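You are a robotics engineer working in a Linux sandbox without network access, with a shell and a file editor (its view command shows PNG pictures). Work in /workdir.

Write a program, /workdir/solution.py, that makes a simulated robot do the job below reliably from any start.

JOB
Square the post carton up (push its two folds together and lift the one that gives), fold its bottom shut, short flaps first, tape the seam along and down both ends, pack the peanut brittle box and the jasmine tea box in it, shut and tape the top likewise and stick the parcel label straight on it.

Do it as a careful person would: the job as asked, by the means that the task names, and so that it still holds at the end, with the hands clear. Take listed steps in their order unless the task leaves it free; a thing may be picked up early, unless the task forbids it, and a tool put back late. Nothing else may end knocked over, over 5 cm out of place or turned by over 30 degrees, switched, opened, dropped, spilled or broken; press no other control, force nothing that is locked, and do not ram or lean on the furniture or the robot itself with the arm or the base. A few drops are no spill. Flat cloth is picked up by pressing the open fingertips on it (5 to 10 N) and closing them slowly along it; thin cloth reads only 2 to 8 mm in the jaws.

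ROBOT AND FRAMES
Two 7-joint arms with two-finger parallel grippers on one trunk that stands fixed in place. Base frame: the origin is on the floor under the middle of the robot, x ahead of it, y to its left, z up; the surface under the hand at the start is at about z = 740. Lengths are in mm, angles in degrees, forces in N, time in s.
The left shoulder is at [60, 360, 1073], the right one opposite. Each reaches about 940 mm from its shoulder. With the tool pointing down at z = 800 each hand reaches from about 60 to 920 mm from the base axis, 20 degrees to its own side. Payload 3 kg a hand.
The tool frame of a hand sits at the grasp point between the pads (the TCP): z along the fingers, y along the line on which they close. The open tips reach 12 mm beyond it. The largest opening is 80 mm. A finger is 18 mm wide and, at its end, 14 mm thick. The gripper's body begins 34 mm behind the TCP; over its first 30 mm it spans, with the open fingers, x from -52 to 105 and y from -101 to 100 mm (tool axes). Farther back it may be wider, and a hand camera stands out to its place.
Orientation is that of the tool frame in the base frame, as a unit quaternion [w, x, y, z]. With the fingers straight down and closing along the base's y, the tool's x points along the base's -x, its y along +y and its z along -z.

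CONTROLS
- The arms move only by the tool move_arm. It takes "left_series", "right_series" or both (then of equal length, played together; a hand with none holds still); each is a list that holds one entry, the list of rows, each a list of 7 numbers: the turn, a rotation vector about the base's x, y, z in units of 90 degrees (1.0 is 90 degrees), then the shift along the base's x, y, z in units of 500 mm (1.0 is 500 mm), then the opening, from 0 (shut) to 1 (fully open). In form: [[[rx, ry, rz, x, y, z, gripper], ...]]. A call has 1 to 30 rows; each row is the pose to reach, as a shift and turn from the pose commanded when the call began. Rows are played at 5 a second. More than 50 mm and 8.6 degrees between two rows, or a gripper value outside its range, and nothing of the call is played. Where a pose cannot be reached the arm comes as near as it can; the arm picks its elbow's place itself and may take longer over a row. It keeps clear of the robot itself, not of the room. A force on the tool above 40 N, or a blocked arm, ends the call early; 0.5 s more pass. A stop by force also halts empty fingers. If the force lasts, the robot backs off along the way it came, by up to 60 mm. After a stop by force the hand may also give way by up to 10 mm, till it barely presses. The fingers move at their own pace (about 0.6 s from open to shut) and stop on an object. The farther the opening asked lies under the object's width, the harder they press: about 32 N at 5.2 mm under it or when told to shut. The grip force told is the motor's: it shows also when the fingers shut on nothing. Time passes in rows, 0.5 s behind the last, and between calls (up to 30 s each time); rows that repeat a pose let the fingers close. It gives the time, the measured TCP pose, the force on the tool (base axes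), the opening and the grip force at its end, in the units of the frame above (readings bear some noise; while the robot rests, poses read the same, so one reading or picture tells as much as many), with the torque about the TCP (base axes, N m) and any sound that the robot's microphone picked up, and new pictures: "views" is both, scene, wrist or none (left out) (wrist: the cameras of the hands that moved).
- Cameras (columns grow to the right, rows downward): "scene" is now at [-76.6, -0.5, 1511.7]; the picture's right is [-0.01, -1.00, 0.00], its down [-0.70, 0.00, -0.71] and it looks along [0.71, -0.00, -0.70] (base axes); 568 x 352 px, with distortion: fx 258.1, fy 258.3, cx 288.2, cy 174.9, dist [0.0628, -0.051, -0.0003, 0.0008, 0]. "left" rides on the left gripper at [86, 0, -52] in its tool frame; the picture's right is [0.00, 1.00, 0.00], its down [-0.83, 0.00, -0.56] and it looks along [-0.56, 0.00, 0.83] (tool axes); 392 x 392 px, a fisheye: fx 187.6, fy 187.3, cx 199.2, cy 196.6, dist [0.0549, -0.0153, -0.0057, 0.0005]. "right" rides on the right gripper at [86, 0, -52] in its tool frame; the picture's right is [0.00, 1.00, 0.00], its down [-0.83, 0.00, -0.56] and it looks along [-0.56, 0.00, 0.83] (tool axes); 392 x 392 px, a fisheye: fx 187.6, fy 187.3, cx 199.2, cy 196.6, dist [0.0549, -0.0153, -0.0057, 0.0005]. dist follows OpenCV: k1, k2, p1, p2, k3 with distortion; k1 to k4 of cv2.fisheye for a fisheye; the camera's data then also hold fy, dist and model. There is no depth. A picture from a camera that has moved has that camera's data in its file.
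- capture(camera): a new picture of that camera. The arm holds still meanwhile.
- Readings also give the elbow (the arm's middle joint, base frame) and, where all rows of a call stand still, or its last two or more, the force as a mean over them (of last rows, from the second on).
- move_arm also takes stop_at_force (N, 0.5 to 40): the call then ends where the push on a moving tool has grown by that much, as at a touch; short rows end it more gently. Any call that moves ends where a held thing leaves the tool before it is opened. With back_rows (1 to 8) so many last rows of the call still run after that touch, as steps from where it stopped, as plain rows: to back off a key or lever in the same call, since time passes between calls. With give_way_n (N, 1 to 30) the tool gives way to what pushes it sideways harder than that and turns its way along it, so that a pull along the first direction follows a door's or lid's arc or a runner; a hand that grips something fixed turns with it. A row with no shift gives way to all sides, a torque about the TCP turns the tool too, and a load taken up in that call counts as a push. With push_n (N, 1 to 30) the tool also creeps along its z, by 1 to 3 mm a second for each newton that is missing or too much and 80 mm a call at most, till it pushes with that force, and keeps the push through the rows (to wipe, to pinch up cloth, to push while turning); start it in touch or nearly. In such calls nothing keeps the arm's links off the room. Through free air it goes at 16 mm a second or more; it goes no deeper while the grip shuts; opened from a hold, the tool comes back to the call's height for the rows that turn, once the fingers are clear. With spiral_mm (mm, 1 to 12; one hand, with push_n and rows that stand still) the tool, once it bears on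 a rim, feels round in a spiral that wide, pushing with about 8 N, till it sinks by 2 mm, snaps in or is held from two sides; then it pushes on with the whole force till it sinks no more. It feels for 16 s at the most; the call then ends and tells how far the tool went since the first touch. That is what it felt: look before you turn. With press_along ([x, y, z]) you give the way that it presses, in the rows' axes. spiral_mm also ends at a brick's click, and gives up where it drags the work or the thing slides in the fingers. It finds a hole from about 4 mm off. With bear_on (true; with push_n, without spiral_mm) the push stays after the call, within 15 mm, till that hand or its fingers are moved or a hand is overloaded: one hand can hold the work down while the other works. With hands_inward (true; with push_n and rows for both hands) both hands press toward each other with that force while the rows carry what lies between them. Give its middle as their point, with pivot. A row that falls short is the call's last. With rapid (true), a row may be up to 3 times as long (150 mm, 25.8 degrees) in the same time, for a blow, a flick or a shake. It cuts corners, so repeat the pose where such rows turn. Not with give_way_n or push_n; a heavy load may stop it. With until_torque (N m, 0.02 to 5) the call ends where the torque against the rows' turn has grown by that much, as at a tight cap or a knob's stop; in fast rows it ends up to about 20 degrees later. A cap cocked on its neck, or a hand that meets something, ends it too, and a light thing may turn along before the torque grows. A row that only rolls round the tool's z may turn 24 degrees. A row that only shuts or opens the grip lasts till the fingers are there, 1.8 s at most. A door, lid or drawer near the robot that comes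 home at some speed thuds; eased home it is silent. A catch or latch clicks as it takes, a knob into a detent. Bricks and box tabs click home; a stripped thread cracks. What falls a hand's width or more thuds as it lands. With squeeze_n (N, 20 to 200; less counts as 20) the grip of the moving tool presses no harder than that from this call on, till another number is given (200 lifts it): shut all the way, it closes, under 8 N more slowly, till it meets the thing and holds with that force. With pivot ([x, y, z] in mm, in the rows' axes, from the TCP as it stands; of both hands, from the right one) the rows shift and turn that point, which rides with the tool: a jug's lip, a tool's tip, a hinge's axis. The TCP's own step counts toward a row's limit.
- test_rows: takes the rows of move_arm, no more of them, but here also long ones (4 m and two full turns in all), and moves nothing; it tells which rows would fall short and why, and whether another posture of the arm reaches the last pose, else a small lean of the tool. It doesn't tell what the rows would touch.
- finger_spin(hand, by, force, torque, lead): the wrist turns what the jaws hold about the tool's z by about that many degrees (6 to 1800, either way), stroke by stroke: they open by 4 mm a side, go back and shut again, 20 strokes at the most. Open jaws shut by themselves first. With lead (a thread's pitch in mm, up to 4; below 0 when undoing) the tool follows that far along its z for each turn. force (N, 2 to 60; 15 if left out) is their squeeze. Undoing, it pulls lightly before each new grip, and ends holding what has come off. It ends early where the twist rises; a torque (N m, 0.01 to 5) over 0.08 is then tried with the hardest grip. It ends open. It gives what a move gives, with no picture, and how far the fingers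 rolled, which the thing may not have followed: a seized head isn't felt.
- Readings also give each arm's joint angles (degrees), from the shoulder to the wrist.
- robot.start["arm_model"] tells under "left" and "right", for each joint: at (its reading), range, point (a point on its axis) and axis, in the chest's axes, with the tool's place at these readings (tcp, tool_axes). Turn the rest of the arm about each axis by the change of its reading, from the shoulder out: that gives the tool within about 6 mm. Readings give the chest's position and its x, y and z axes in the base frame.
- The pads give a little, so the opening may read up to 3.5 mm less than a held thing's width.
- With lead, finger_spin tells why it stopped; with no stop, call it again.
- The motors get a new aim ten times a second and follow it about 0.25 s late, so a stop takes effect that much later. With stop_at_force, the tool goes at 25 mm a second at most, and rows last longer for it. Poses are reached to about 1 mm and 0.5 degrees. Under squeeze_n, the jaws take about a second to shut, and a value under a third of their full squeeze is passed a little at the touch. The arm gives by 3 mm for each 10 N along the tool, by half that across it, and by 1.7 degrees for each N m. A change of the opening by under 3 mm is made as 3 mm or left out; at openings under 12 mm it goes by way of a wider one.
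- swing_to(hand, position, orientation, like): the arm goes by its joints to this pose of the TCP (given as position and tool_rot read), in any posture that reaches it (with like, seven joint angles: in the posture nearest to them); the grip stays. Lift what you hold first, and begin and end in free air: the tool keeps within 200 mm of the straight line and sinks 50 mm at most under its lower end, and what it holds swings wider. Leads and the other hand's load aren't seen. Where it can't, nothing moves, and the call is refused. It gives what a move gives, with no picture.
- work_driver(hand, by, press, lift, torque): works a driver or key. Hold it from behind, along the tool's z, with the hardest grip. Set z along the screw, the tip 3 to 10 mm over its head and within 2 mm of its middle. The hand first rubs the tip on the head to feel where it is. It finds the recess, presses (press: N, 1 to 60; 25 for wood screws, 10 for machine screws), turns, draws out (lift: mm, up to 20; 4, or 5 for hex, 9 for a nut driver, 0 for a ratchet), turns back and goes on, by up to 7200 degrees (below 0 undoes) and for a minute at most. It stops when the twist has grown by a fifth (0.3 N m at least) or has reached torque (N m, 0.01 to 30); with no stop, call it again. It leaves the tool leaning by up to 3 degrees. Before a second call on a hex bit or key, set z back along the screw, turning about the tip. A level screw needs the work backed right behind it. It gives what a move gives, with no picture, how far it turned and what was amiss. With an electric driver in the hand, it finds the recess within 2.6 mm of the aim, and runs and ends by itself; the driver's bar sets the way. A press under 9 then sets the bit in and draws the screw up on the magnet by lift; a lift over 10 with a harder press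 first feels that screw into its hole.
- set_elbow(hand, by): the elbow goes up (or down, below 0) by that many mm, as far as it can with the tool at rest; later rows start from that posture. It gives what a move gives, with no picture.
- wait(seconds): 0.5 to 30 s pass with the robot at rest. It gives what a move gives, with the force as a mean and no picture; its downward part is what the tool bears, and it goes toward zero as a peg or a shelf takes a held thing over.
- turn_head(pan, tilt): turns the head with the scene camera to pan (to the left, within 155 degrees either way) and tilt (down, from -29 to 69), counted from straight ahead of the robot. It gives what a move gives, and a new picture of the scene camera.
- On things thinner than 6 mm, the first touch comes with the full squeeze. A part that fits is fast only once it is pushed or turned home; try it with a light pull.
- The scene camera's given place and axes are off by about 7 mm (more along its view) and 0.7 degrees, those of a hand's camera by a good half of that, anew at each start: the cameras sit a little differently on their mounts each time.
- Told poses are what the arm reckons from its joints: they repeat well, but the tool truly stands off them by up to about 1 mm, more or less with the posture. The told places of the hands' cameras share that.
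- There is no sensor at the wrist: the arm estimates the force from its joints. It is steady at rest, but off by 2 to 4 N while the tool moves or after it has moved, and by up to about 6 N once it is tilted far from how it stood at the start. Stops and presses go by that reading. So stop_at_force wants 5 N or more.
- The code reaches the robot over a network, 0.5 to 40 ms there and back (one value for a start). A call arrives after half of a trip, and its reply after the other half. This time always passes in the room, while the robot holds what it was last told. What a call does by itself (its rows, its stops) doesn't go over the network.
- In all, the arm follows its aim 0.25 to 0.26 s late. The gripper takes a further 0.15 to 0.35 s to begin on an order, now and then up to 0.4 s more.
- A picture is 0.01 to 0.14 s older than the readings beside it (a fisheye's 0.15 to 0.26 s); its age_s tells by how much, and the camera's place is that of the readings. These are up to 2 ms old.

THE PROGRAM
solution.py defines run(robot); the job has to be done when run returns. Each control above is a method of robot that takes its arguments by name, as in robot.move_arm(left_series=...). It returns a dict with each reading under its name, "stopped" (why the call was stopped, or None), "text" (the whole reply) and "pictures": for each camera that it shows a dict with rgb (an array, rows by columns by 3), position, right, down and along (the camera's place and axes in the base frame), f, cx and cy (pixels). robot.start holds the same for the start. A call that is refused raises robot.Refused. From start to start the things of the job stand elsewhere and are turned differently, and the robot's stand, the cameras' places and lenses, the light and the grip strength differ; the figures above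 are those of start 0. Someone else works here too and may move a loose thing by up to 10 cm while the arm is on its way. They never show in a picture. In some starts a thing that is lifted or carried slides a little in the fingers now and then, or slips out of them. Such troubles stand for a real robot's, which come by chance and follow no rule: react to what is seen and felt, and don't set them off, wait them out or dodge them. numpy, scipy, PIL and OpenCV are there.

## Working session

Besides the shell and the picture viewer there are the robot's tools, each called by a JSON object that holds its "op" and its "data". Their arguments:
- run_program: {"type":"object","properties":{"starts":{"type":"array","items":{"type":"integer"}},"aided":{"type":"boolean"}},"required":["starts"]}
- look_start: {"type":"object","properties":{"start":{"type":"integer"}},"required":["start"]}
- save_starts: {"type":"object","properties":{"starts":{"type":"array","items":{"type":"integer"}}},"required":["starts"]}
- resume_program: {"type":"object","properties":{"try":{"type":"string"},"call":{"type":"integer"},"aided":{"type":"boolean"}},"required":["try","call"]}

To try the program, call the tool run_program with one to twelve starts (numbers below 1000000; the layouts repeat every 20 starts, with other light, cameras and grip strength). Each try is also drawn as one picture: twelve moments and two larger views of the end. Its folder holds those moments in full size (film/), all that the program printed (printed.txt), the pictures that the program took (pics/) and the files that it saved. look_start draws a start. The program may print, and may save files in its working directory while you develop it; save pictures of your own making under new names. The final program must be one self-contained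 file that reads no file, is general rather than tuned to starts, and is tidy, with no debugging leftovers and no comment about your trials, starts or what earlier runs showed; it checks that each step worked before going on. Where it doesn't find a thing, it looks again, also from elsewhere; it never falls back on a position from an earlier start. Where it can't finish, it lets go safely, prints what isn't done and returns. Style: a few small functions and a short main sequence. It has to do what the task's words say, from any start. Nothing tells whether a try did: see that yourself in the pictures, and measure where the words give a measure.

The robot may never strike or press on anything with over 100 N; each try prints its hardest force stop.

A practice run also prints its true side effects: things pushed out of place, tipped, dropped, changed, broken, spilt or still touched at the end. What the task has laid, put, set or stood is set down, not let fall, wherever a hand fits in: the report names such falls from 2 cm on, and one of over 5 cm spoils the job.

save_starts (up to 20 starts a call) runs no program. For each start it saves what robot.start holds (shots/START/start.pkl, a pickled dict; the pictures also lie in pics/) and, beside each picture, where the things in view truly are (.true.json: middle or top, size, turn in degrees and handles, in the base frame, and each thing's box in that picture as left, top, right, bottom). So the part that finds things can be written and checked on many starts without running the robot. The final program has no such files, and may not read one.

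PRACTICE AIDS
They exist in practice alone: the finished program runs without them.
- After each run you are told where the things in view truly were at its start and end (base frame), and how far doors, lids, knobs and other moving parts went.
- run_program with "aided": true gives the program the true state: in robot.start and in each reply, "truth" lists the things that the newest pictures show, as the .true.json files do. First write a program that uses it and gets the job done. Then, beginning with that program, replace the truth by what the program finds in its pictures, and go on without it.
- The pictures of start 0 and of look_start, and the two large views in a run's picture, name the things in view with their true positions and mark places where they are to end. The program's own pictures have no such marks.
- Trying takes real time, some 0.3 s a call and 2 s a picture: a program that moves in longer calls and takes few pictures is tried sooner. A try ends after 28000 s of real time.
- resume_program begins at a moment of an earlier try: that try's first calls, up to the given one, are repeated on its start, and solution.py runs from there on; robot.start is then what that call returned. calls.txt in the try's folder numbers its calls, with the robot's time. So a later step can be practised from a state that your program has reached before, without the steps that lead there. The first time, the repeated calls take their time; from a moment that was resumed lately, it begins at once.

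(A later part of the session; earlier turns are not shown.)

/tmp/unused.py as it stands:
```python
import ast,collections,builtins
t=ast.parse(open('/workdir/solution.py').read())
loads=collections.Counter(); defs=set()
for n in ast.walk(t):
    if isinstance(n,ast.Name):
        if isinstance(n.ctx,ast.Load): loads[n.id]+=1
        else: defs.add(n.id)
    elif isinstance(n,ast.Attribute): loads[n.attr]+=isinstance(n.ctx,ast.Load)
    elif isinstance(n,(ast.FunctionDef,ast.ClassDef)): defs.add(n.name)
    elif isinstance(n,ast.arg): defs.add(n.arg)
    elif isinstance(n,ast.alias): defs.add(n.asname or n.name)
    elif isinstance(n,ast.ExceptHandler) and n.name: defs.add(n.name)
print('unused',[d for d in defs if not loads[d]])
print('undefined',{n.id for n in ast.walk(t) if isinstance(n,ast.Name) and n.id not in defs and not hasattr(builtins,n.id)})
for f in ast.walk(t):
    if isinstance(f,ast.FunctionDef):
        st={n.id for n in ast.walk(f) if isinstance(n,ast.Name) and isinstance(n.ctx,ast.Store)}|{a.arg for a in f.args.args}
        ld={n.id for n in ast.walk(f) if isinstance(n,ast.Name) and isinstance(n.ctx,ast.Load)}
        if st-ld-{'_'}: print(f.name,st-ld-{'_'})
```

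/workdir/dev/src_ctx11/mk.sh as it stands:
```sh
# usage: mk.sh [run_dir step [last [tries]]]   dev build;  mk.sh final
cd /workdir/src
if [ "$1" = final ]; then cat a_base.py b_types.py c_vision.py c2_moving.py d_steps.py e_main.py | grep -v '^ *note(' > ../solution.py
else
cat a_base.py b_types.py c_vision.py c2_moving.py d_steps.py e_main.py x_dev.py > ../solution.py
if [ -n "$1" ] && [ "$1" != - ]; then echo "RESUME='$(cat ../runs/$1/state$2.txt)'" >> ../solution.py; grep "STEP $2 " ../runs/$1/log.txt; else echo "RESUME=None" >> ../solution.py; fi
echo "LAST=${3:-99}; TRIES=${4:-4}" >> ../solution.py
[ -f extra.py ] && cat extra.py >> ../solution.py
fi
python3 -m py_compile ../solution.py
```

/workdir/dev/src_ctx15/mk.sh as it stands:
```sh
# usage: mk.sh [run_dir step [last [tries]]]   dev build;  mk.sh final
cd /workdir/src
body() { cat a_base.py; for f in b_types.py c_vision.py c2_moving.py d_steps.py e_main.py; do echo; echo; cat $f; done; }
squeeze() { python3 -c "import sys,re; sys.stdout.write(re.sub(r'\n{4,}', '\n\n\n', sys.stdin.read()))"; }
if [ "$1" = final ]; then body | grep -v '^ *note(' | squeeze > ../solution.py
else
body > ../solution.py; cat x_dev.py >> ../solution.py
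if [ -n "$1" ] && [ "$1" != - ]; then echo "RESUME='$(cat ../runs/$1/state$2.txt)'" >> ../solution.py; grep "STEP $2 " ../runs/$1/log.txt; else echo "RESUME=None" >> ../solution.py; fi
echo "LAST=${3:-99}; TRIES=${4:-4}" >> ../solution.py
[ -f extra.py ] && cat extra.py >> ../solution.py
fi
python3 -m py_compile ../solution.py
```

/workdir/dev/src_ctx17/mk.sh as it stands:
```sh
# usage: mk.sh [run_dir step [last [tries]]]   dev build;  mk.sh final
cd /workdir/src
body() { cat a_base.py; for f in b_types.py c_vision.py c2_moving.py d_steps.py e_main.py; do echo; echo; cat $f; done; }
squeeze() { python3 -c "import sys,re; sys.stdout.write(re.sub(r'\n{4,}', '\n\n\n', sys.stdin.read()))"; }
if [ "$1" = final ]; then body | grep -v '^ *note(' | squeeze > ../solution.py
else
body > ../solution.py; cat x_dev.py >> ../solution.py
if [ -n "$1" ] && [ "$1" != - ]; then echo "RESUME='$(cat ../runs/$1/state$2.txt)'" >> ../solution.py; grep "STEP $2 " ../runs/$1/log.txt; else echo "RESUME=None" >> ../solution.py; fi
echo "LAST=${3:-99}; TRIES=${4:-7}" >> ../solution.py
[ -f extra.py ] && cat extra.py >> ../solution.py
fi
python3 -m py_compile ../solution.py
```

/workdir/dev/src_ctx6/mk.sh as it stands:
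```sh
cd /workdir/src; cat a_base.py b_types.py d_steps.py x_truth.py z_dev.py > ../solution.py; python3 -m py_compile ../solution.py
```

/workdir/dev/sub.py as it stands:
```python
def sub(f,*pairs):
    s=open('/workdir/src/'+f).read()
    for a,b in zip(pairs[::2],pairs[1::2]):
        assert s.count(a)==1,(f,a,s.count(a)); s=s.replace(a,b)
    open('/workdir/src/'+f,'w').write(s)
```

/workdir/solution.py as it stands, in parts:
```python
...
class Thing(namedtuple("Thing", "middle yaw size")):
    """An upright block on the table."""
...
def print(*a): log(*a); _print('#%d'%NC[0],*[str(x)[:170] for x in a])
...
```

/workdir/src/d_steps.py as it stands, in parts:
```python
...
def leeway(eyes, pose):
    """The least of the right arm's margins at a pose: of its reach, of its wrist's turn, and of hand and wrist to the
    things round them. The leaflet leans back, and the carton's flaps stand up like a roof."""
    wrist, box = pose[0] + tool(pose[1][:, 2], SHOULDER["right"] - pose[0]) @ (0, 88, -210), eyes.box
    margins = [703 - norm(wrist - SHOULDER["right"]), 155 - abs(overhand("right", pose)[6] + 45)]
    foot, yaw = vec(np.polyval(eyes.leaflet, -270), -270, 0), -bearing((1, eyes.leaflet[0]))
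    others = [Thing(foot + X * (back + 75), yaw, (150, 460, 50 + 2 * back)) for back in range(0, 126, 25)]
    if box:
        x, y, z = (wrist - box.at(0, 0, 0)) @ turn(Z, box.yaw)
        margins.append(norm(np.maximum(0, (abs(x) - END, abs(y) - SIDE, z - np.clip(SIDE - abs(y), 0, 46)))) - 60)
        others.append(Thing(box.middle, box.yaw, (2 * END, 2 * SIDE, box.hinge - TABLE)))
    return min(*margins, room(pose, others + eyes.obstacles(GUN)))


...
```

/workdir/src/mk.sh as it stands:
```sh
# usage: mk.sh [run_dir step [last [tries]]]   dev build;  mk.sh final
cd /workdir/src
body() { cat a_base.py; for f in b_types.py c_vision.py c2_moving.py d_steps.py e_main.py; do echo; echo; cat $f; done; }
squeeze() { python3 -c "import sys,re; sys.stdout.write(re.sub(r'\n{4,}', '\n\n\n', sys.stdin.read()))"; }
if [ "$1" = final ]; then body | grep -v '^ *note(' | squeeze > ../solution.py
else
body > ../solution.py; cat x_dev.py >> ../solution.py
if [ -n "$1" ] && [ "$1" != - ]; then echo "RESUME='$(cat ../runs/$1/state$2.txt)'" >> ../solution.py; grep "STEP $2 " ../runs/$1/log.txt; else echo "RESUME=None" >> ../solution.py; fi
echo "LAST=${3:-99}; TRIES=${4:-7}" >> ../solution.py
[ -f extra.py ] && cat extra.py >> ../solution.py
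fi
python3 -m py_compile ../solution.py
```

```bash
cd /workdir/src; cat c2_moving.py; cat ../dev/drops.sh
```

```text
# ---------------------------------------------------------------- moving about

def overhand(hand, pose):
    """A plain posture, elbow up, for a pose with the fingers more or less down."""
    side = 1 if hand == "left" else -1
    shoulder = -bearing(pose[0] - SHOULDER[hand])
    return [side * shoulder, 15, 0, 110, 0, 60, (side * (shoulder + bearing(pose[1][:, 1]) - 90) + 209) % 360 - 209]


def stretch(hand, pose):
    """How far the wrist is from the shoulder."""
    return norm(pose[0] - pose[1][:, 2] * 210 - SHOULDER[hand])


def within_reach(hand, pose):
    """The pose, drawn toward the shoulder at its height if it is too far for the arm."""
    return shifted(pose, unit((SHOULDER[hand] - pose[0]) * (1, 1, 0)) * max(0, stretch(hand, pose) - 745))


def at_height(pose, height):
    return shifted(pose, Z * (height - pose[0][2]))


def park(arms, *hands):
    for hand in hands:
        if norm(arms.pose[hand][0] - PARKED[hand][0]) > 5:
            if arms.pose[hand][0][2] < CLEAR:
                arms.move(**{hand: at_height(arms.pose[hand], CLEAR)})
            arms.swing(hand, PARKED[hand], POSTURE[hand + " parked"])


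def set_down(arms, hand, grasp):
    """Lowers what the hand holds till it stands, and lets go."""
    arms.go(step=20, **{hand: opened(shifted(grasp, Z * 15), None)})
    arms.move(step=3, stop_at_force=6, **{hand: opened(shifted(grasp, -Z * 5), None)})
    arms.grip(hand, grasp[2])


def back_off(arms):
    """Leaves the hands empty and out of the way."""
    arms.state = arms.robot.wait(seconds=1)
    for hand in "right", "left":
        if hand in arms.taken and arms.holds(hand):
            grasp, posture = arms.taken[hand]
            hanging = hand == "right" and arms.pose[hand][1][2, 2] > -0.5
            height = max(arms.pose[hand][0][2], 1220 if hanging else 1000)
            arms.move(step=25, **{hand: within_reach(hand, at_height(arms.pose[hand], height))})
            arms.swing(hand, opened(at_height(grasp, max(1000, grasp[0][2] + 40)), None), posture)
            set_down(arms, hand, grasp)
        arms.taken.pop(hand, None)
        if arms.pose[hand][0][2] < CLEAR:
            arms.move(step=10, **{hand: shifted(arms.pose[hand], -arms.pose[hand][1][:, 2] * 40)})
        park(arms, hand)


def leaning(along, angle):
    """Fingers down and closing along a line; the hand leans to the right of it, which raises its camera."""
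    return turn(along, angle) @ tool(-Z, along)


def from_side(along, side, pitch):
    """Pointing across the carton from its left (side 1) or right (-1), pitched down, the camera below."""
    return tool(-Z * sin(pitch) - np.cross(Z, along) * side * cos(pitch), along * side)


def pitched(ahead):
    """Closing vertically, and pitched to keep the hand's body off the table."""
    return tool(ahead - Z, Z)


def overlook(hand, point, roll=0):
    """A pose within reach from which the hand's camera looks down at a point of the floor plan."""
    way = (point - SHOULDER[hand])[:2]
    ahead, left = heading(bearing(way))
    back = max(130, norm(way) - 540)
    sight = ahead * back - Z * 320
    rotation = turn(sight, roll) @ turn(left, 24 - bearing((320, back))) @ tool(-Z, left)
    return put(LENS, rotation, point + Z * TABLE - sight, 80)


def room(pose, others):
    """How near the lowest points of the hand come to the other things."""
    rail = [(x, y, -34) for x in (-20, 20) for y in range(-100, 101, 10)]
    fingers = [(x, side * (pose[2] / 2 + y), z) for x in (-9, 9) for side in (-1, 1)
               for y, z in ((14, 12), (19, -2), (32, -20))]
    bracket = [(x, y, -40) for x in (-52, 60, 100) for y in (-16, 0, 16)]
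    wrist = [(44 * cos(a), 44 * sin(a), -105) for a in range(0, 360, 30)]
    points = pose[0] + np.array(rail + fingers + bracket + wrist) @ pose[1].T
    return min(other.gap(points) for other in others)


# ---------------------------------------------------------------- looking

TABLE_MIDDLE, TABLE_REACH = vec(650, -150), 650
CARTON_YAWS = range(-45, 46, 5)
LOOSE = vec(30, 30, 15)                                 # how far a fit may stray from its guess in x, y and yaw
GRIP, ROLLER = vec(-33, -17, 0), vec(141.5, -50.5, 0)   # in the gun's frame: x to its head, z up as it lies
NOSE = vec(-186, -45, 29)                               # its foremost lower corner, in the frame of the hand on it
HANDLE = 22.0                                           # its width


def gun_grasp(gun):
    return gun.middle + turn(Z, gun.yaw) @ GRIP + Z * (TABLE + 29), turn(Z, gun.yaw) @ DOWN, 50


class Eyes:
    """Finds things with the cameras and remembers where it saw them last."""

    def __init__(self, arms):
        self.arms, self.grey, self.mount = arms, {}, {}
        self.things, self.places, self.gun_home = {}, {}, None
        self.front = self.leaflet = None                # the lines that bound the free part of the table
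        self.flat = self.ended = self.box = None        # the carton lying, on its end and standing

    def picture(self, camera):
        picture = self.arms.picture(camera)
        picture["axes"] = np.array([picture[axis] for axis in ("right", "down", "along")])
        picture["left hand"] = self.arms.pose["left"][0]
        if camera not in self.grey:
            self.grey[camera] = table_grey(picture)
        return remounted(dict(picture, rgb=picture["rgb"] / self.grey[camera]), self.mount.get(camera, np.zeros(6)))

    def overview(self):
        park(self.arms, *HANDS)
        return self.picture("scene")

    def view(self, hand, pose, like=None):
        """The hand camera's picture from a pose."""
        self.arms.rise(hand, min(CLEAR, pose[0][2]) - 60)
        position, rotation, _ = self.arms.pose[hand]
        if norm(pose[0] - position) > 300 or Rotation.from_matrix(pose[1] @ rotation.T).magnitude() > 0.5:
            self.arms.swing(hand, pose, like or overhand(hand, pose))
        self.arms.go(hold=2, **{hand: pose})
        return self.picture(hand)

    def from_above(self, height, x, y, yaw):
        along, across = heading(yaw)
        pose = vec(x, y, height) - across * 70, leaning(along, 20), 80
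        return self.view("right", within_reach("right", pose), POSTURE["above"])

    def find(self, name, shape, colour, guess, spread, yaws, look):
        """Looks from near at where a thing should be; if it is not there, searches the table and looks again, at last
        from other places."""
        for aside in (0, 0), (0, 0), (0, -90), (80, 0), (-70, -60):
            values, share = locate(look(*guess[:2] + aside, guess[2]), shape, colour, guess, spread, 130, yaws)
            if share > 0.55 and norm(values[:2] - guess[:2]) < 40:
                return values
            if share <= 0.55:
                anywhere = np.r_[TABLE_MIDDLE, guess[2:]]
                values, share = locate(self.overview(), shape, colour, anywhere, spread, TABLE_REACH, yaws)
            if share > 0.55:
                guess = values
        raise Failed("the %s is not to be seen" % name)

    def calibrate(self):
        """The flat carton shows how each camera sits on its mount."""
        self.mount = {}
        self.arms.state = self.arms.robot.turn_head(pan=-10, tilt=47)
        mount, place = {}, vec(30, 30, 10, 0.1)
        anywhere = vec(*TABLE_MIDDLE, 0, 2)
        flat, _ = locate(self.overview(), lying_shape, "card", anywhere, place, TABLE_REACH, CARTON_YAWS)
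        for hand in HANDS:              # a camera's first picture gives its grey
            self.picture(hand)
        for camera in "right", "left", "scene":
            if camera == "scene":
                pictures, slack = [self.overview()], (5, 5, 9, 0.6, 0.6, 0.6)
            else:
                pictures = [self.view(camera, overlook(camera, vec(*flat[:2], 0), roll)) for roll in (-70, 0, 70)]
                slack = 3, 3, 5, 0.3, 0.3, 0.3
                park(self.arms, camera)
            if camera == "right":
                flat, _ = locate(pictures[1], lying_shape, "card", flat, place, 130, CARTON_YAWS)
            mount[camera], flat, share = calibrate(pictures, flat, np.r_[place, slack])
            if share < 0.7:
                raise Failed("the flat carton is not to be seen")
            place = np.full(4, 0.1)
        self.mount, self.flat = mount, flat

    def survey(self):
        scene = self.overview()
        self.front = edge_across(scene, np.arange(250, 580, 3), np.arange(-400, 250, 5), (0.5, 0.9))
        self.leaflet = edge_across(scene, np.arange(660, 1020, 3), np.arange(-420, -120, 5), (0.85, 1.15))
        for name, kind in KINDS.items():
            (x, y, yaw), share = locate(scene, partial(placed, kind.blocks), kind.colour, vec(*TABLE_MIDDLE, 0),
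                                        LOOSE, TABLE_REACH, kind.yaws)
            self.things[name] = Thing(vec(x, y, 0), yaw, kind.size)
            if share < 0.6:
                self.thing(name)

    def thing(self, name):
        def look(x, y, yaw):
            thing = Thing(vec(x, y, 0), yaw, kind.size)
            if name == GUN:
                return self.view("right", shifted(gun_grasp(thing), Z * 240))
            return self.view("left", overlook("left", thing.middle))

        kind, last = KINDS[name], self.things[name]
        x, y, yaw = self.find(name, partial(placed, kind.blocks), kind.colour, vec(*last.middle[:2], last.yaw),
                              LOOSE, kind.yaws, look)
        self.things[name] = Thing(vec(x, y, 0), yaw, kind.size)
        return self.things[name]

    def gun_in_place(self):
        """Whether the gun lies flat where it was left."""
        last, kind = self.things[GUN], KINDS[GUN]
        picture = self.view("right", shifted(gun_grasp(last), Z * 240))
        (x, y, yaw), share = locate(picture, partial(placed, kind.blocks), kind.colour, vec(*last.middle[:2], last.yaw),
                                    LOOSE, 130, kind.yaws)
        if share < 0.85 or norm(vec(x, y, 0) - last.middle) > 25 or abs(yaw - last.yaw) > 15:
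            return False
        self.things[GUN] = Thing(vec(x, y, 0), yaw, kind.size)
        return True

    def gun_anywhere(self):
        """The gun's position and rotation, however it lies: a look over the table, then from all round it."""
        def from_corners(x, y, reach):
            return [self.from_above(1120, x + a, y + b, 0) for a, b in product((-110, 110), (reach, -reach))]

        pictures = from_corners(590, -420, 170)
        x, y, _ = fallen_gun(pictures)[0]
        position, rotation, stray = fallen_gun(pictures + from_corners(np.clip(x, 500, 700), max(y, -650), 100))
        note("fallen", position, rotation[:, 0] * 100, rotation[:, 2] * 100, stray)
        if stray > 2.5:
            raise Failed("the gun is not to be seen")
        return position, rotation

    def obstacles(self, *but):
        """The blocks that the loose things and the label's feeder take up."""
        parts = {LABEL: [(0, 0, (114, 76, 75.5)), (26, 0, (120, 118, 75.5))],
                 GUN: [(-89, -17, (128, 24, 45)), (34, 10, (98, 98, 58)), (115, -35, (80, 56, 58))]}
        return [Thing(thing.middle + turn(Z, thing.yaw) @ (x, y, 0), thing.yaw, size)
                for name, thing in self.things.items() if name not in but
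                for x, y, size in parts.get(name, [(0, 0, thing.size)])]

    def lying(self):
        """The middle, yaw and skew of the carton on its side."""
        self.flat = self.find("carton", lying_shape, "card", self.flat, vec(30, 30, 10, 10),
                              CARTON_YAWS, partial(self.from_above, 1050))
        return vec(*self.flat[:2], 0), self.flat[2], self.flat[3]

    def on_end(self):
        """The middle, yaw and left flap's angle of the carton on its end."""
        self.ended = self.find("carton", on_end_shape, "card", vec(*self.ended[:3], 0, 0, 0, 0),
                               vec(30, 30, 10, 5, 5, 5, 5), CARTON_YAWS, partial(self.from_above, 1120))
        return vec(*self.ended[:2], 0), self.ended[2], self.ended[3]

    def standing(self, expected=None):
        box = self.box = expected or self.box
        guess = vec(*box.middle[:2], box.yaw, box.skew, *box.flaps)
        stiffness = 5 if min(box.flaps[:2]) > 75 else 1
        spread = np.r_[30, 30, 10, vec(3, 10, 10, 10, 10) / stiffness]
        x, y, yaw, skew, *flaps = self.find("carton", partial(standing_shape, box.hinge), "card", guess, spread,
                                            box.yaw + np.arange(-40, 41, 4), partial(self.from_above, box.hinge + 215))
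        self.box = Carton(vec(x, y, 0), yaw, box.hinge, skew, tuple(flaps))
        return self.box

    def on_carton(self, name, height):
        """Where a thing lies in or on the carton (x, y, yaw in its frame), or None."""
        kind, box = KINDS[name], self.box
        blocks = kind.blocks + np.outer((1, 0, 0, 0), Z * height)
        guess = vec(*box.middle[:2], 0)
        for aside in -90, 70:
            picture = self.from_above(box.hinge + 215, *box.at(aside, 0, 0)[:2], box.yaw)
            (x, y, yaw), share = locate(picture, partial(placed, blocks), kind.colour, guess, LOOSE, 90, kind.yaws)
            x, y, _ = (vec(x, y, 0) - box.middle) @ turn(Z, box.yaw)
            if share > 0.5 and abs(x) < LENGTH / 2 and abs(y) < WIDTH / 2:
                return x, y, yaw - box.yaw
        return None

    def taped(self):
        """Whether tape, which is redder than the card beside it, runs all along the seam and down both ends."""
        def redness(x, z, *offsets):
            points = [[box.at(end * x, offset + y, z) for y in range(-14, 15)] for offset in offsets]
            r, g, b = colours_at(picture, np.array(points)).mean(axis=(0, 1))
            return r * r / (g * b)

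        if min(self.box.flaps) < 75:
            return False
        box = self.standing(self.box.folded(left=90, right=90))
        for end in -1, 1:
            picture = self.view("right", (box.at(end * 130, 0, 200), tool(-Z, -end * box.across), 80))
            spots = [(x, 2) for x in range(10, 101, 15)] + [(END + 2, -12), (END + 2, -29)]
            note("taped", end, [round(float(redness(*s, 0) / redness(*s, -48, 48)), 2) for s in spots + [(END + 2, -49)]])
            if any(redness(*spot, 0) < 1.15 * redness(*spot, -48, 48) for spot in spots):
                return False
        return True

    def handle_distance(self):
        """How far the gun's handle is from the right camera, going by how wide it looks."""
        picture = self.picture("right")
        window = grid(np.arange(-8, 9, 2), np.arange(-30, 30, 0.1), 40) @ self.arms.measured("right")[1].T
        r, g, _ = colours_at(picture, picture["position"] + window).T
        return 40 * HANDLE / max(1, np.median(np.sum(r > 1.8 * g, axis=1)) / 10)


# ---------------------------------------------------------------- choosing places

def slabs(*rectangles):
    """Points that fill level rectangles (x from, x to, y from, y to, height)."""
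    def span(low, high):
        return np.linspace(low, high, (high - low) // 25 + 2)

    return np.vstack([grid(span(x0, x1), span(y0, y1), TABLE + z).reshape(-1, 3) for x0, x1, y0, y1, z in rectangles])


# What the carton and the hands sweep round the place where it is squared up, and round the one where it is packed.
SQUARING = slabs((-126, 126, -187, 187, 0), (-15, 15, -210, 279, 10), (-15, 15, -253, 295, 45),
                 (-100, 100, -221, 221, 47), (-15, 15, -260, 305, 62))
WORKING = slabs((-125, 125, -90, 90, 0), (-320, -100, 0, 103, 47), (-180, 20, 0, 158, 64), (-85, -55, -175, 175, 47))


def roomiest(eyes, sweep, wished, yaw, margins):
    """The place (middle, yaw) near the wished one where a sweep is clear of all things. The margins to be kept besides
    follow from its distances to the robot, the table's edge, the leaflet that stands at the back and the shoulders."""
    obstacles, sweep = eyes.obstacles(), sweep @ turn(Z, yaw).T

    def cost(middle):
        x, y, _ = middle
        gaps = [other.gap(middle + sweep) for other in obstacles]
        gaps += margins(x, x - np.polyval(eyes.front, y), np.polyval(eyes.leaflet, y - 60) - x,
                        *(norm((middle - SHOULDER[hand])[:2]) for hand in HANDS))
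        return sum(min(gap - 12, 0) ** 2 for gap in gaps) + norm(middle - wished) / 2

    return min(wished + grid(np.arange(-130, 71, 10), np.arange(-100, 131, 10), 0).reshape(-1, 3), key=cost), yaw


def squaring_place(eyes):
    return roomiest(eyes, SQUARING, vec(600, -290, 0), 0,
                    lambda robot, edge, leaflet, left, right: [edge - 70, leaflet - 136, 885 - left])


def working_place(eyes, behind):
    """A place for the standing carton that leaves the gun that much room between its middle and the leaflet."""
    def margins(robot, edge, leaflet, left, right):
        return [robot - 523, edge - 100, leaflet - behind, 830 - left, right - 482]

    middle, yaw = roomiest(eyes, WORKING, vec(595, -240, 0), 7, margins)
    return middle, yaw + np.clip((585 - middle[0]) / 8, 0, 6)   # near the robot, the right elbow needs the seam turned


# drops.sh RUN STEP SEED N: dev test of the recovery
cat > /workdir/src/extra.py <<EOG
_job=job
def job(arms,eyes):
    J=_job(arms,eyes)
    def exp():
        rng=np.random.default_rng($3)
        move_gun(arms,eyes,True); shut(arms,eyes,eyes.places['top' if $2>5 else 'bottom'])
        for i in range($4):
            if i: eyes.standing(eyes.box.folded(left=45,right=45)); hold_seam(arms,eyes.box)
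            box=eyes.standing(eyes.box.folded(left=90,right=90,near=90,far=90)); gun=take_gun(arms,eyes)
            path=tilting(box,gun,1)+[shifted(gun_pose(box,0,60,50,-100),-box.across*140),shifted(gun_pose(box,0,100,50,-100),-box.across*70),gun_pose(box,0,138,50,-100),gun_pose(box,0,138,-30,-100)]
            k=rng.choice([11,13,14,15,15,16,16]); arms.move(right=path[:k],step=30,swivel=6)
            arms.grip('right',50); n=NC[0]; back_off(arms)
            ok=_persist(arms,lambda:move_gun(arms,eyes,True),2); log('RESULT',i,k,ok,NC[0]-n)
            if not ok: return
    return J[:$2]+[('exp',exp)]
_fg=fallen_gun
def fallen_gun(P):
    pickle.dump((P,TRUTH.get('red tape gun')),open('views%d.pkl'%NC[0],'wb')); log('truth',TRUTH.get('red tape gun')); return _fg(P)
EOG
cd /workdir/src; sh mk.sh $1 $2 99 1; rm extra.py
```

```bash
cd /workdir/dev; PYTHONPATH=. python3 - <<'E'
from sub import sub
sub('d_steps.py','Thing(foot + X * (back + 75), yaw','Thing(foot + X * (back + 90), yaw')
E
sh drops.sh 147_start269 13 5 6; tail -3 ../solution.py
```

```text
#366 STEP 13 shut and tape the top
_fg=fallen_gun
def fallen_gun(P):
    pickle.dump((P,TRUTH.get('red tape gun')),open('views%d.pkl'%NC[0],'wb')); log('truth',TRUTH.get('red tape gun')); return _fg(P)
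```

{"op": "resume_program", "data": {"try": "147_start269", "call": 366, "aided": true}}

```text
start 269: the program ran to its end; ended at 983 s after 143 calls; force stops 0; side effects: none; picture: runs/157_start269/film.png
truly, at the start (base frame, mm): post carton middle [569.0, -109.0, 742.0], turned -100.0 degrees; peanut brittle box middle [418.0, 150.0, 758.0], turned 177.0 degrees; post carton inside top [525.0, -101.0, 818.0], turned -100.0 degrees; jasmine tea box middle [502.0, 292.0, 760.0], turned -157.0 degrees; parcel label middle [584.0, 135.0, 815.0], turned -94.0 degrees; post carton back bottom flap middle [455.0, -241.0, 751.0], turned to 0.0 degrees (shut 90.0, open 0.0); post carton back wall middle [542.0, -256.0, 751.0], turned to 178.0 degrees (shut 90.0, open 0.0); post carton back top flap middle [630.0, -272.0, 751.0], turned to 0.0 degrees (shut 90.0, open 0.0); post carton front bottom flap middle [482.0, -93.0, 742.0], turned to 0.0 degrees (shut 90.0, open 0.0); post carton left bottom flap middle [492.0, -59.0, 748.0], turned to 0.0 degrees (shut 90.0, open 0.0); label feeder middle [609.0, 134.0, 777.0], turned -94.0 degrees; red tape gun middle [499.0, -435.0, 769.0], turned -6.0 degrees; post carton left wall middle [575.0, -74.0, 748.0], turned to 2.0 degrees (shut 90.0, open 0.0); post carton front top flap middle [656.0, -125.0, 742.0], turned to 0.0 degrees (shut 90.0, open 0.0); post carton left top flap middle [659.0, -90.0, 748.0], turned to 0.0 degrees (shut 90.0, open 0.0); leaflet middle [824.0, -150.0, 873.0], turned -92.0 degrees
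truly, at the end (base frame, mm): post carton middle [544.0, -295.0, 792.0], turned -168.0 degrees; peanut brittle box middle [530.0, -222.0, 761.0], turned 101.0 degrees; post carton inside top [529.0, -220.0, 748.0], turned -168.0 degrees; jasmine tea box middle [530.0, -222.0, 799.0], turned -79.0 degrees; parcel label middle [584.0, 135.0, 815.0], turned -94.0 degrees; post carton front top flap middle [538.0, -265.0, 866.0], turned to 52.6 degrees (shut 90.0, open 0.0); post carton right top flap middle [456.0, -234.0, 841.0], turned to 87.2 degrees (shut 90.0, open 0.0)
truly, parts that move: post carton back bottom flap turns from 90 (shut) to 0 (open) degrees: 0 at the start, -2.1 to 90.3 on the way, 90 at the end; post carton back wall turns from 90 (shut) to 0 (open) degrees: 178 at the start, 46.9 to 178 on the way, 90.1 at the end; post carton back top flap turns from 90 (shut) to 0 (open) degrees: 0 at the start, -61.1 to 90.3 on the way, 52.5 at the end; post carton front bottom flap turns from 90 (shut) to 0 (open) degrees: 0 at the start, -1.5 to 90.3 on the way, 90 at the end; post carton left bottom flap turns from 90 (shut) to 0 (open) degrees: 0 at the start, 0 to 121 on the way, 89.7 at the end; post carton left wall turns from 90 (shut) to 0 (open) degrees: 2 at the start, 2 to 133.1 on the way, 89.9 at the end; post carton front top flap turns from 90 (shut) to 0 (open) degrees: 0 at the start, -62.4 to 90.3 on the way, 52.6 at the end; post carton left top flap turns from 90 (shut) to 0 (open) degrees: 0 at the start, -0.2 to 122.4 on the way, 87.2 at the end
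#480 Backing off: the gun lies where the hand cannot get at it
#507 Backing off: the gun lies where the hand cannot get at it
#509 DONE 983.3
```

```bash
cd /workdir/runs/157_start269; cut -c1-260 log.txt | tail -40; ls; ls pics | tail -12
```

```text
#366 STEP 13 exp
#370   see red fish [ 502.  -608.7   -7.4] 0.94 [ 501. -607.   -7.]
#374   see card fish [ 534.1 -223.8   12.7   90.2   -9.    -9.8   -0.     0.2] 0.97 [[534.0, -222.0, -167.0], -8, -10, 0, 0]
#382   see card fish [ 533.9 -223.4   12.6   90.2   -8.5  -10.2   46.4    0.3] 0.98 [[533.0, -222.0, -167.0], -8, -10, 0, 48]
#390   see card fish [ 533.8 -221.3   12.8   90.2   -6.8  -12.    46.5   47.6] 1.00 [[534.0, -221.0, -167.0], -8, -10, 47, 48]
#398   see card fish [ 534.1 -221.    12.7   90.3   -7.1  -11.9   63.9   47.2] 1.00 [[534.0, -221.0, -167.0], -8, -10, 47, 64]
#406   see card fish [ 533.6 -221.5   12.8   90.3   -7.   -11.9   61.5   64.4] 1.00 [[534.0, -221.0, -167.0], -8, -10, 66, 64]
#408   see card fish [ 534.  -221.2   12.7   90.4   -7.1  -11.8   59.9   62.6] 1.00 [[534.0, -221.0, -167.0], -8, -10, 66, 64]
#421   see card fish [ 533.9 -219.8   11.5   90.1   41.9  -10.2   84.2   83.7] 1.00 [[533.0, -219.0, -168.0], 43, -10, 86, 86]
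#428   see card fish [ 533.4 -219.4   11.4   90.2   41.9   43.6   84.4   83.7] 1.00 [[533.0, -219.0, -168.0], 43, 44, 86, 86]
#436   see card fish [ 532.8 -220.6   11.5   90.1   90.    90.    90.    89.9] 1.00 [[533.0, -219.0, -168.0], 90, 90, 90]
#438   see card fish [ 532.9 -220.2   11.5   90.1   90.    90.    90.    90. ] 1.00 [[533.0, -219.0, -168.0], 90, 90, 90, 90]
#442   see red fish [ 502.  -608.7   -7.2] 0.91 [ 501. -607.   -7.]
#457   see red fish [ 267.5 -745.2 -180. ] 0.00 
#471 truth {'name': 'red tape gun', 'centre': [740.0, -42.0, 769.0], 'size': [307.0, 125.0, 58.0], 'yaw': -109.0, 'tilt': 0, 'foot_top_z': [740.0, 798.0], 'handles': [[754.0, 52.0, 769.0]], 'call': 468}
#480 truth {'name': 'red tape gun', 'centre': [740.0, -42.0, 769.0], 'size': [307.0, 125.0, 58.0], 'yaw': -109.0, 'tilt': 0, 'foot_top_z': [740.0, 798.0], 'handles': [[754.0, 52.0, 769.0]], 'call': 480}
#480 fallen [741.2 -45.7 736.4] [-34. -94.  -2.] [-9.8  1.5 99.5] 0.8723489992320538
#480 ease [np.float64(-57.75220752581595), np.float64(-57.75220752581595)] 0.09749435453754134
#480 drag [731.5 -87.9 802. ] [ 605.5 -646.5  802. ] [ 35.4  61.2 -70.7] -30.00000000000003 39.99999999999999 -32.05541757212791
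#480 Backing off: the gun lies where the hand cannot get at it
#484   see red fish [ 267.5 -745.2 -180. ] 0.00 
#498 truth {'name': 'red tape gun', 'centre': [740.0, -42.0, 769.0], 'size': [307.0, 125.0, 58.0], 'yaw': -109.0, 'tilt': 0, 'foot_top_z': [740.0, 798.0], 'handles': [[754.0, 52.0, 769.0]], 'call': 495}
#507 truth {'name': 'red tape gun', 'centre': [740.0, -42.0, 769.0], 'size': [307.0, 125.0, 58.0], 'yaw': -109.0, 'tilt': 0, 'foot_top_z': [740.0, 798.0], 'handles': [[754.0, 52.0, 769.0]], 'call': 507}
#507 fallen [740.9 -46.3 737.1] [-34.4 -93.9  -2. ] [-11.1   1.9  99.4] 0.853242551535368
#507 ease [np.float64(-57.33124011468567), np.float64(-57.33124011468567)] 0.11062702176317421
#507 drag [730.7 -88.4 802.8] [ 605.5 -646.5  802.8] [ 35.4  61.2 -70.7] -30.00000000000003 39.99999999999999 -32.04364808860305
#507 Backing off: the gun lies where the hand cannot get at it
#509 RESULT 0 15 False 61
#509 DONE 983.3
calls.txt
film
film.png
joints.txt
log.txt
pics
printed.txt
solution.py
state13.txt
views471.pkl
views480.pkl
views498.pkl
views507.pkl
552_right.json
552_right.png
555_right.json
555_right.png
558_right.json
558_right.png
560_right.json
560_right.png
562_right.json
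562_right.png
564_right.json
564_right.png
```

View /workdir/runs/157_start269/film.png

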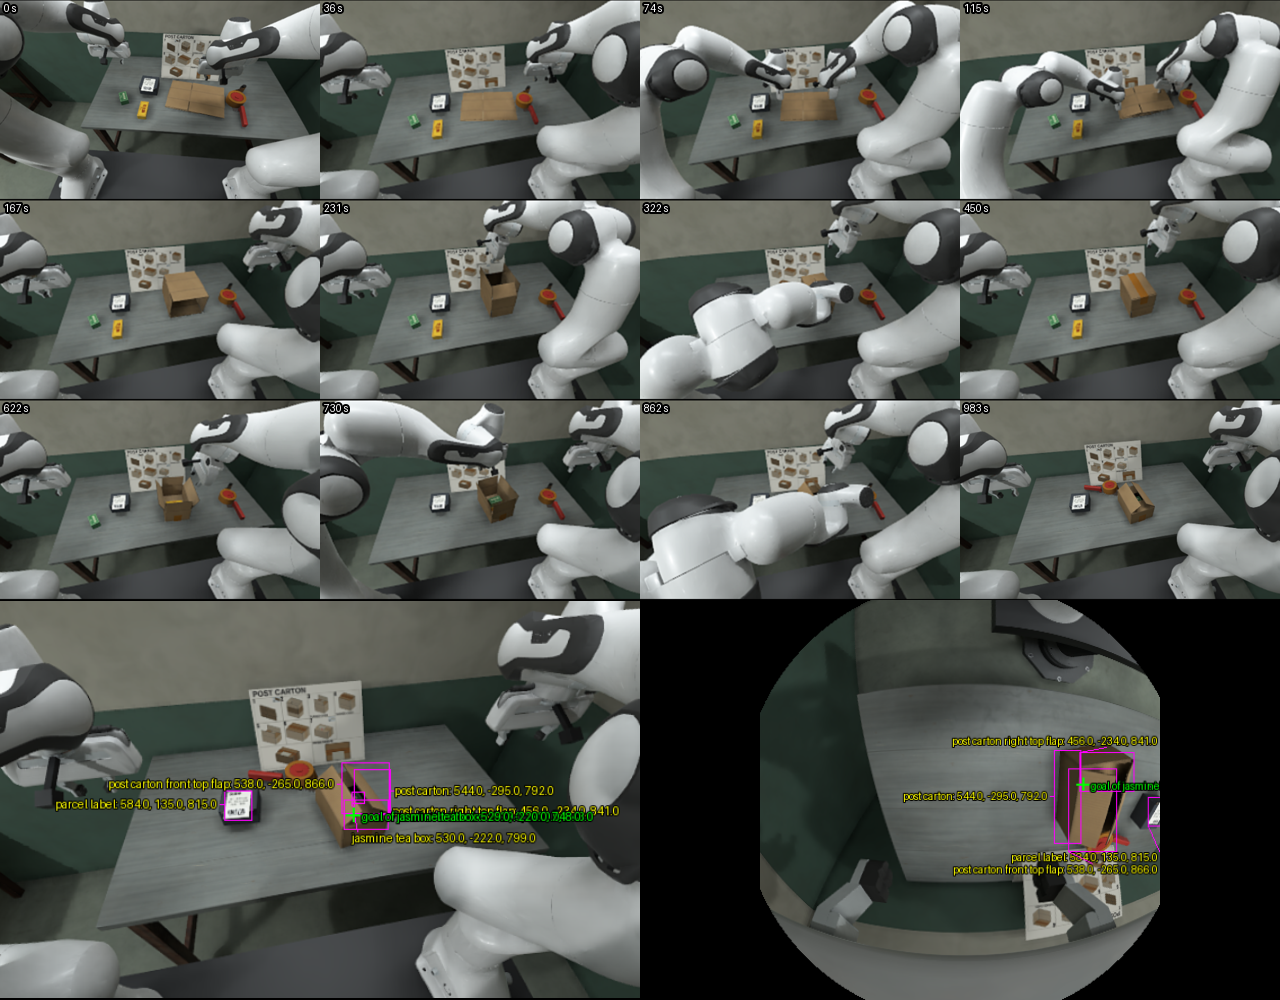

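```bash
cd /workdir/src; sh mk.sh final; cd ..; awk 'length>120{print FILENAME": "FNR}' solution.py; python3 /tmp/unused.py; grep -E '^(def|class) ' solution.py | sed 's/(.*//' | sort | uniq -d; wc -l solution.py; grep -n 'note\|truth\|open(' solution.py; python3 - <<'E'
import re
s=open('/workdir/solution.py').read().split('\n')
for i,l in enumerate(s):
    if re.match(r'(def|class) ',l) and not (s[i-1]=='' and s[i-2]=='' ) : print('spacing',i+1,l)
    if l!=l.rstrip(): print('trail',i+1)
E
cp solution.py dev/final_158.py
```

```text
unused ['_', 'run', '__init__']
undefined set()
1733 solution.py
spacing 37 def vec(*values):
spacing 373 def project(picture, points):
spacing 604 def overhand(hand, pose):
spacing 897 def slabs(*rectangles):
spacing 942 def slide(arms, start, goal):
spacing 1345 def gun_pose(box, sag, x, z, slope):
spacing 1430 def both(poses):
spacing 1483 def on_long_flaps(box, angles, radius, face, pitch, lift=0, away=0):
spacing 1622 def take_label(arms, eyes):
spacing 1687 def persist(arms, step, tries=7):
```

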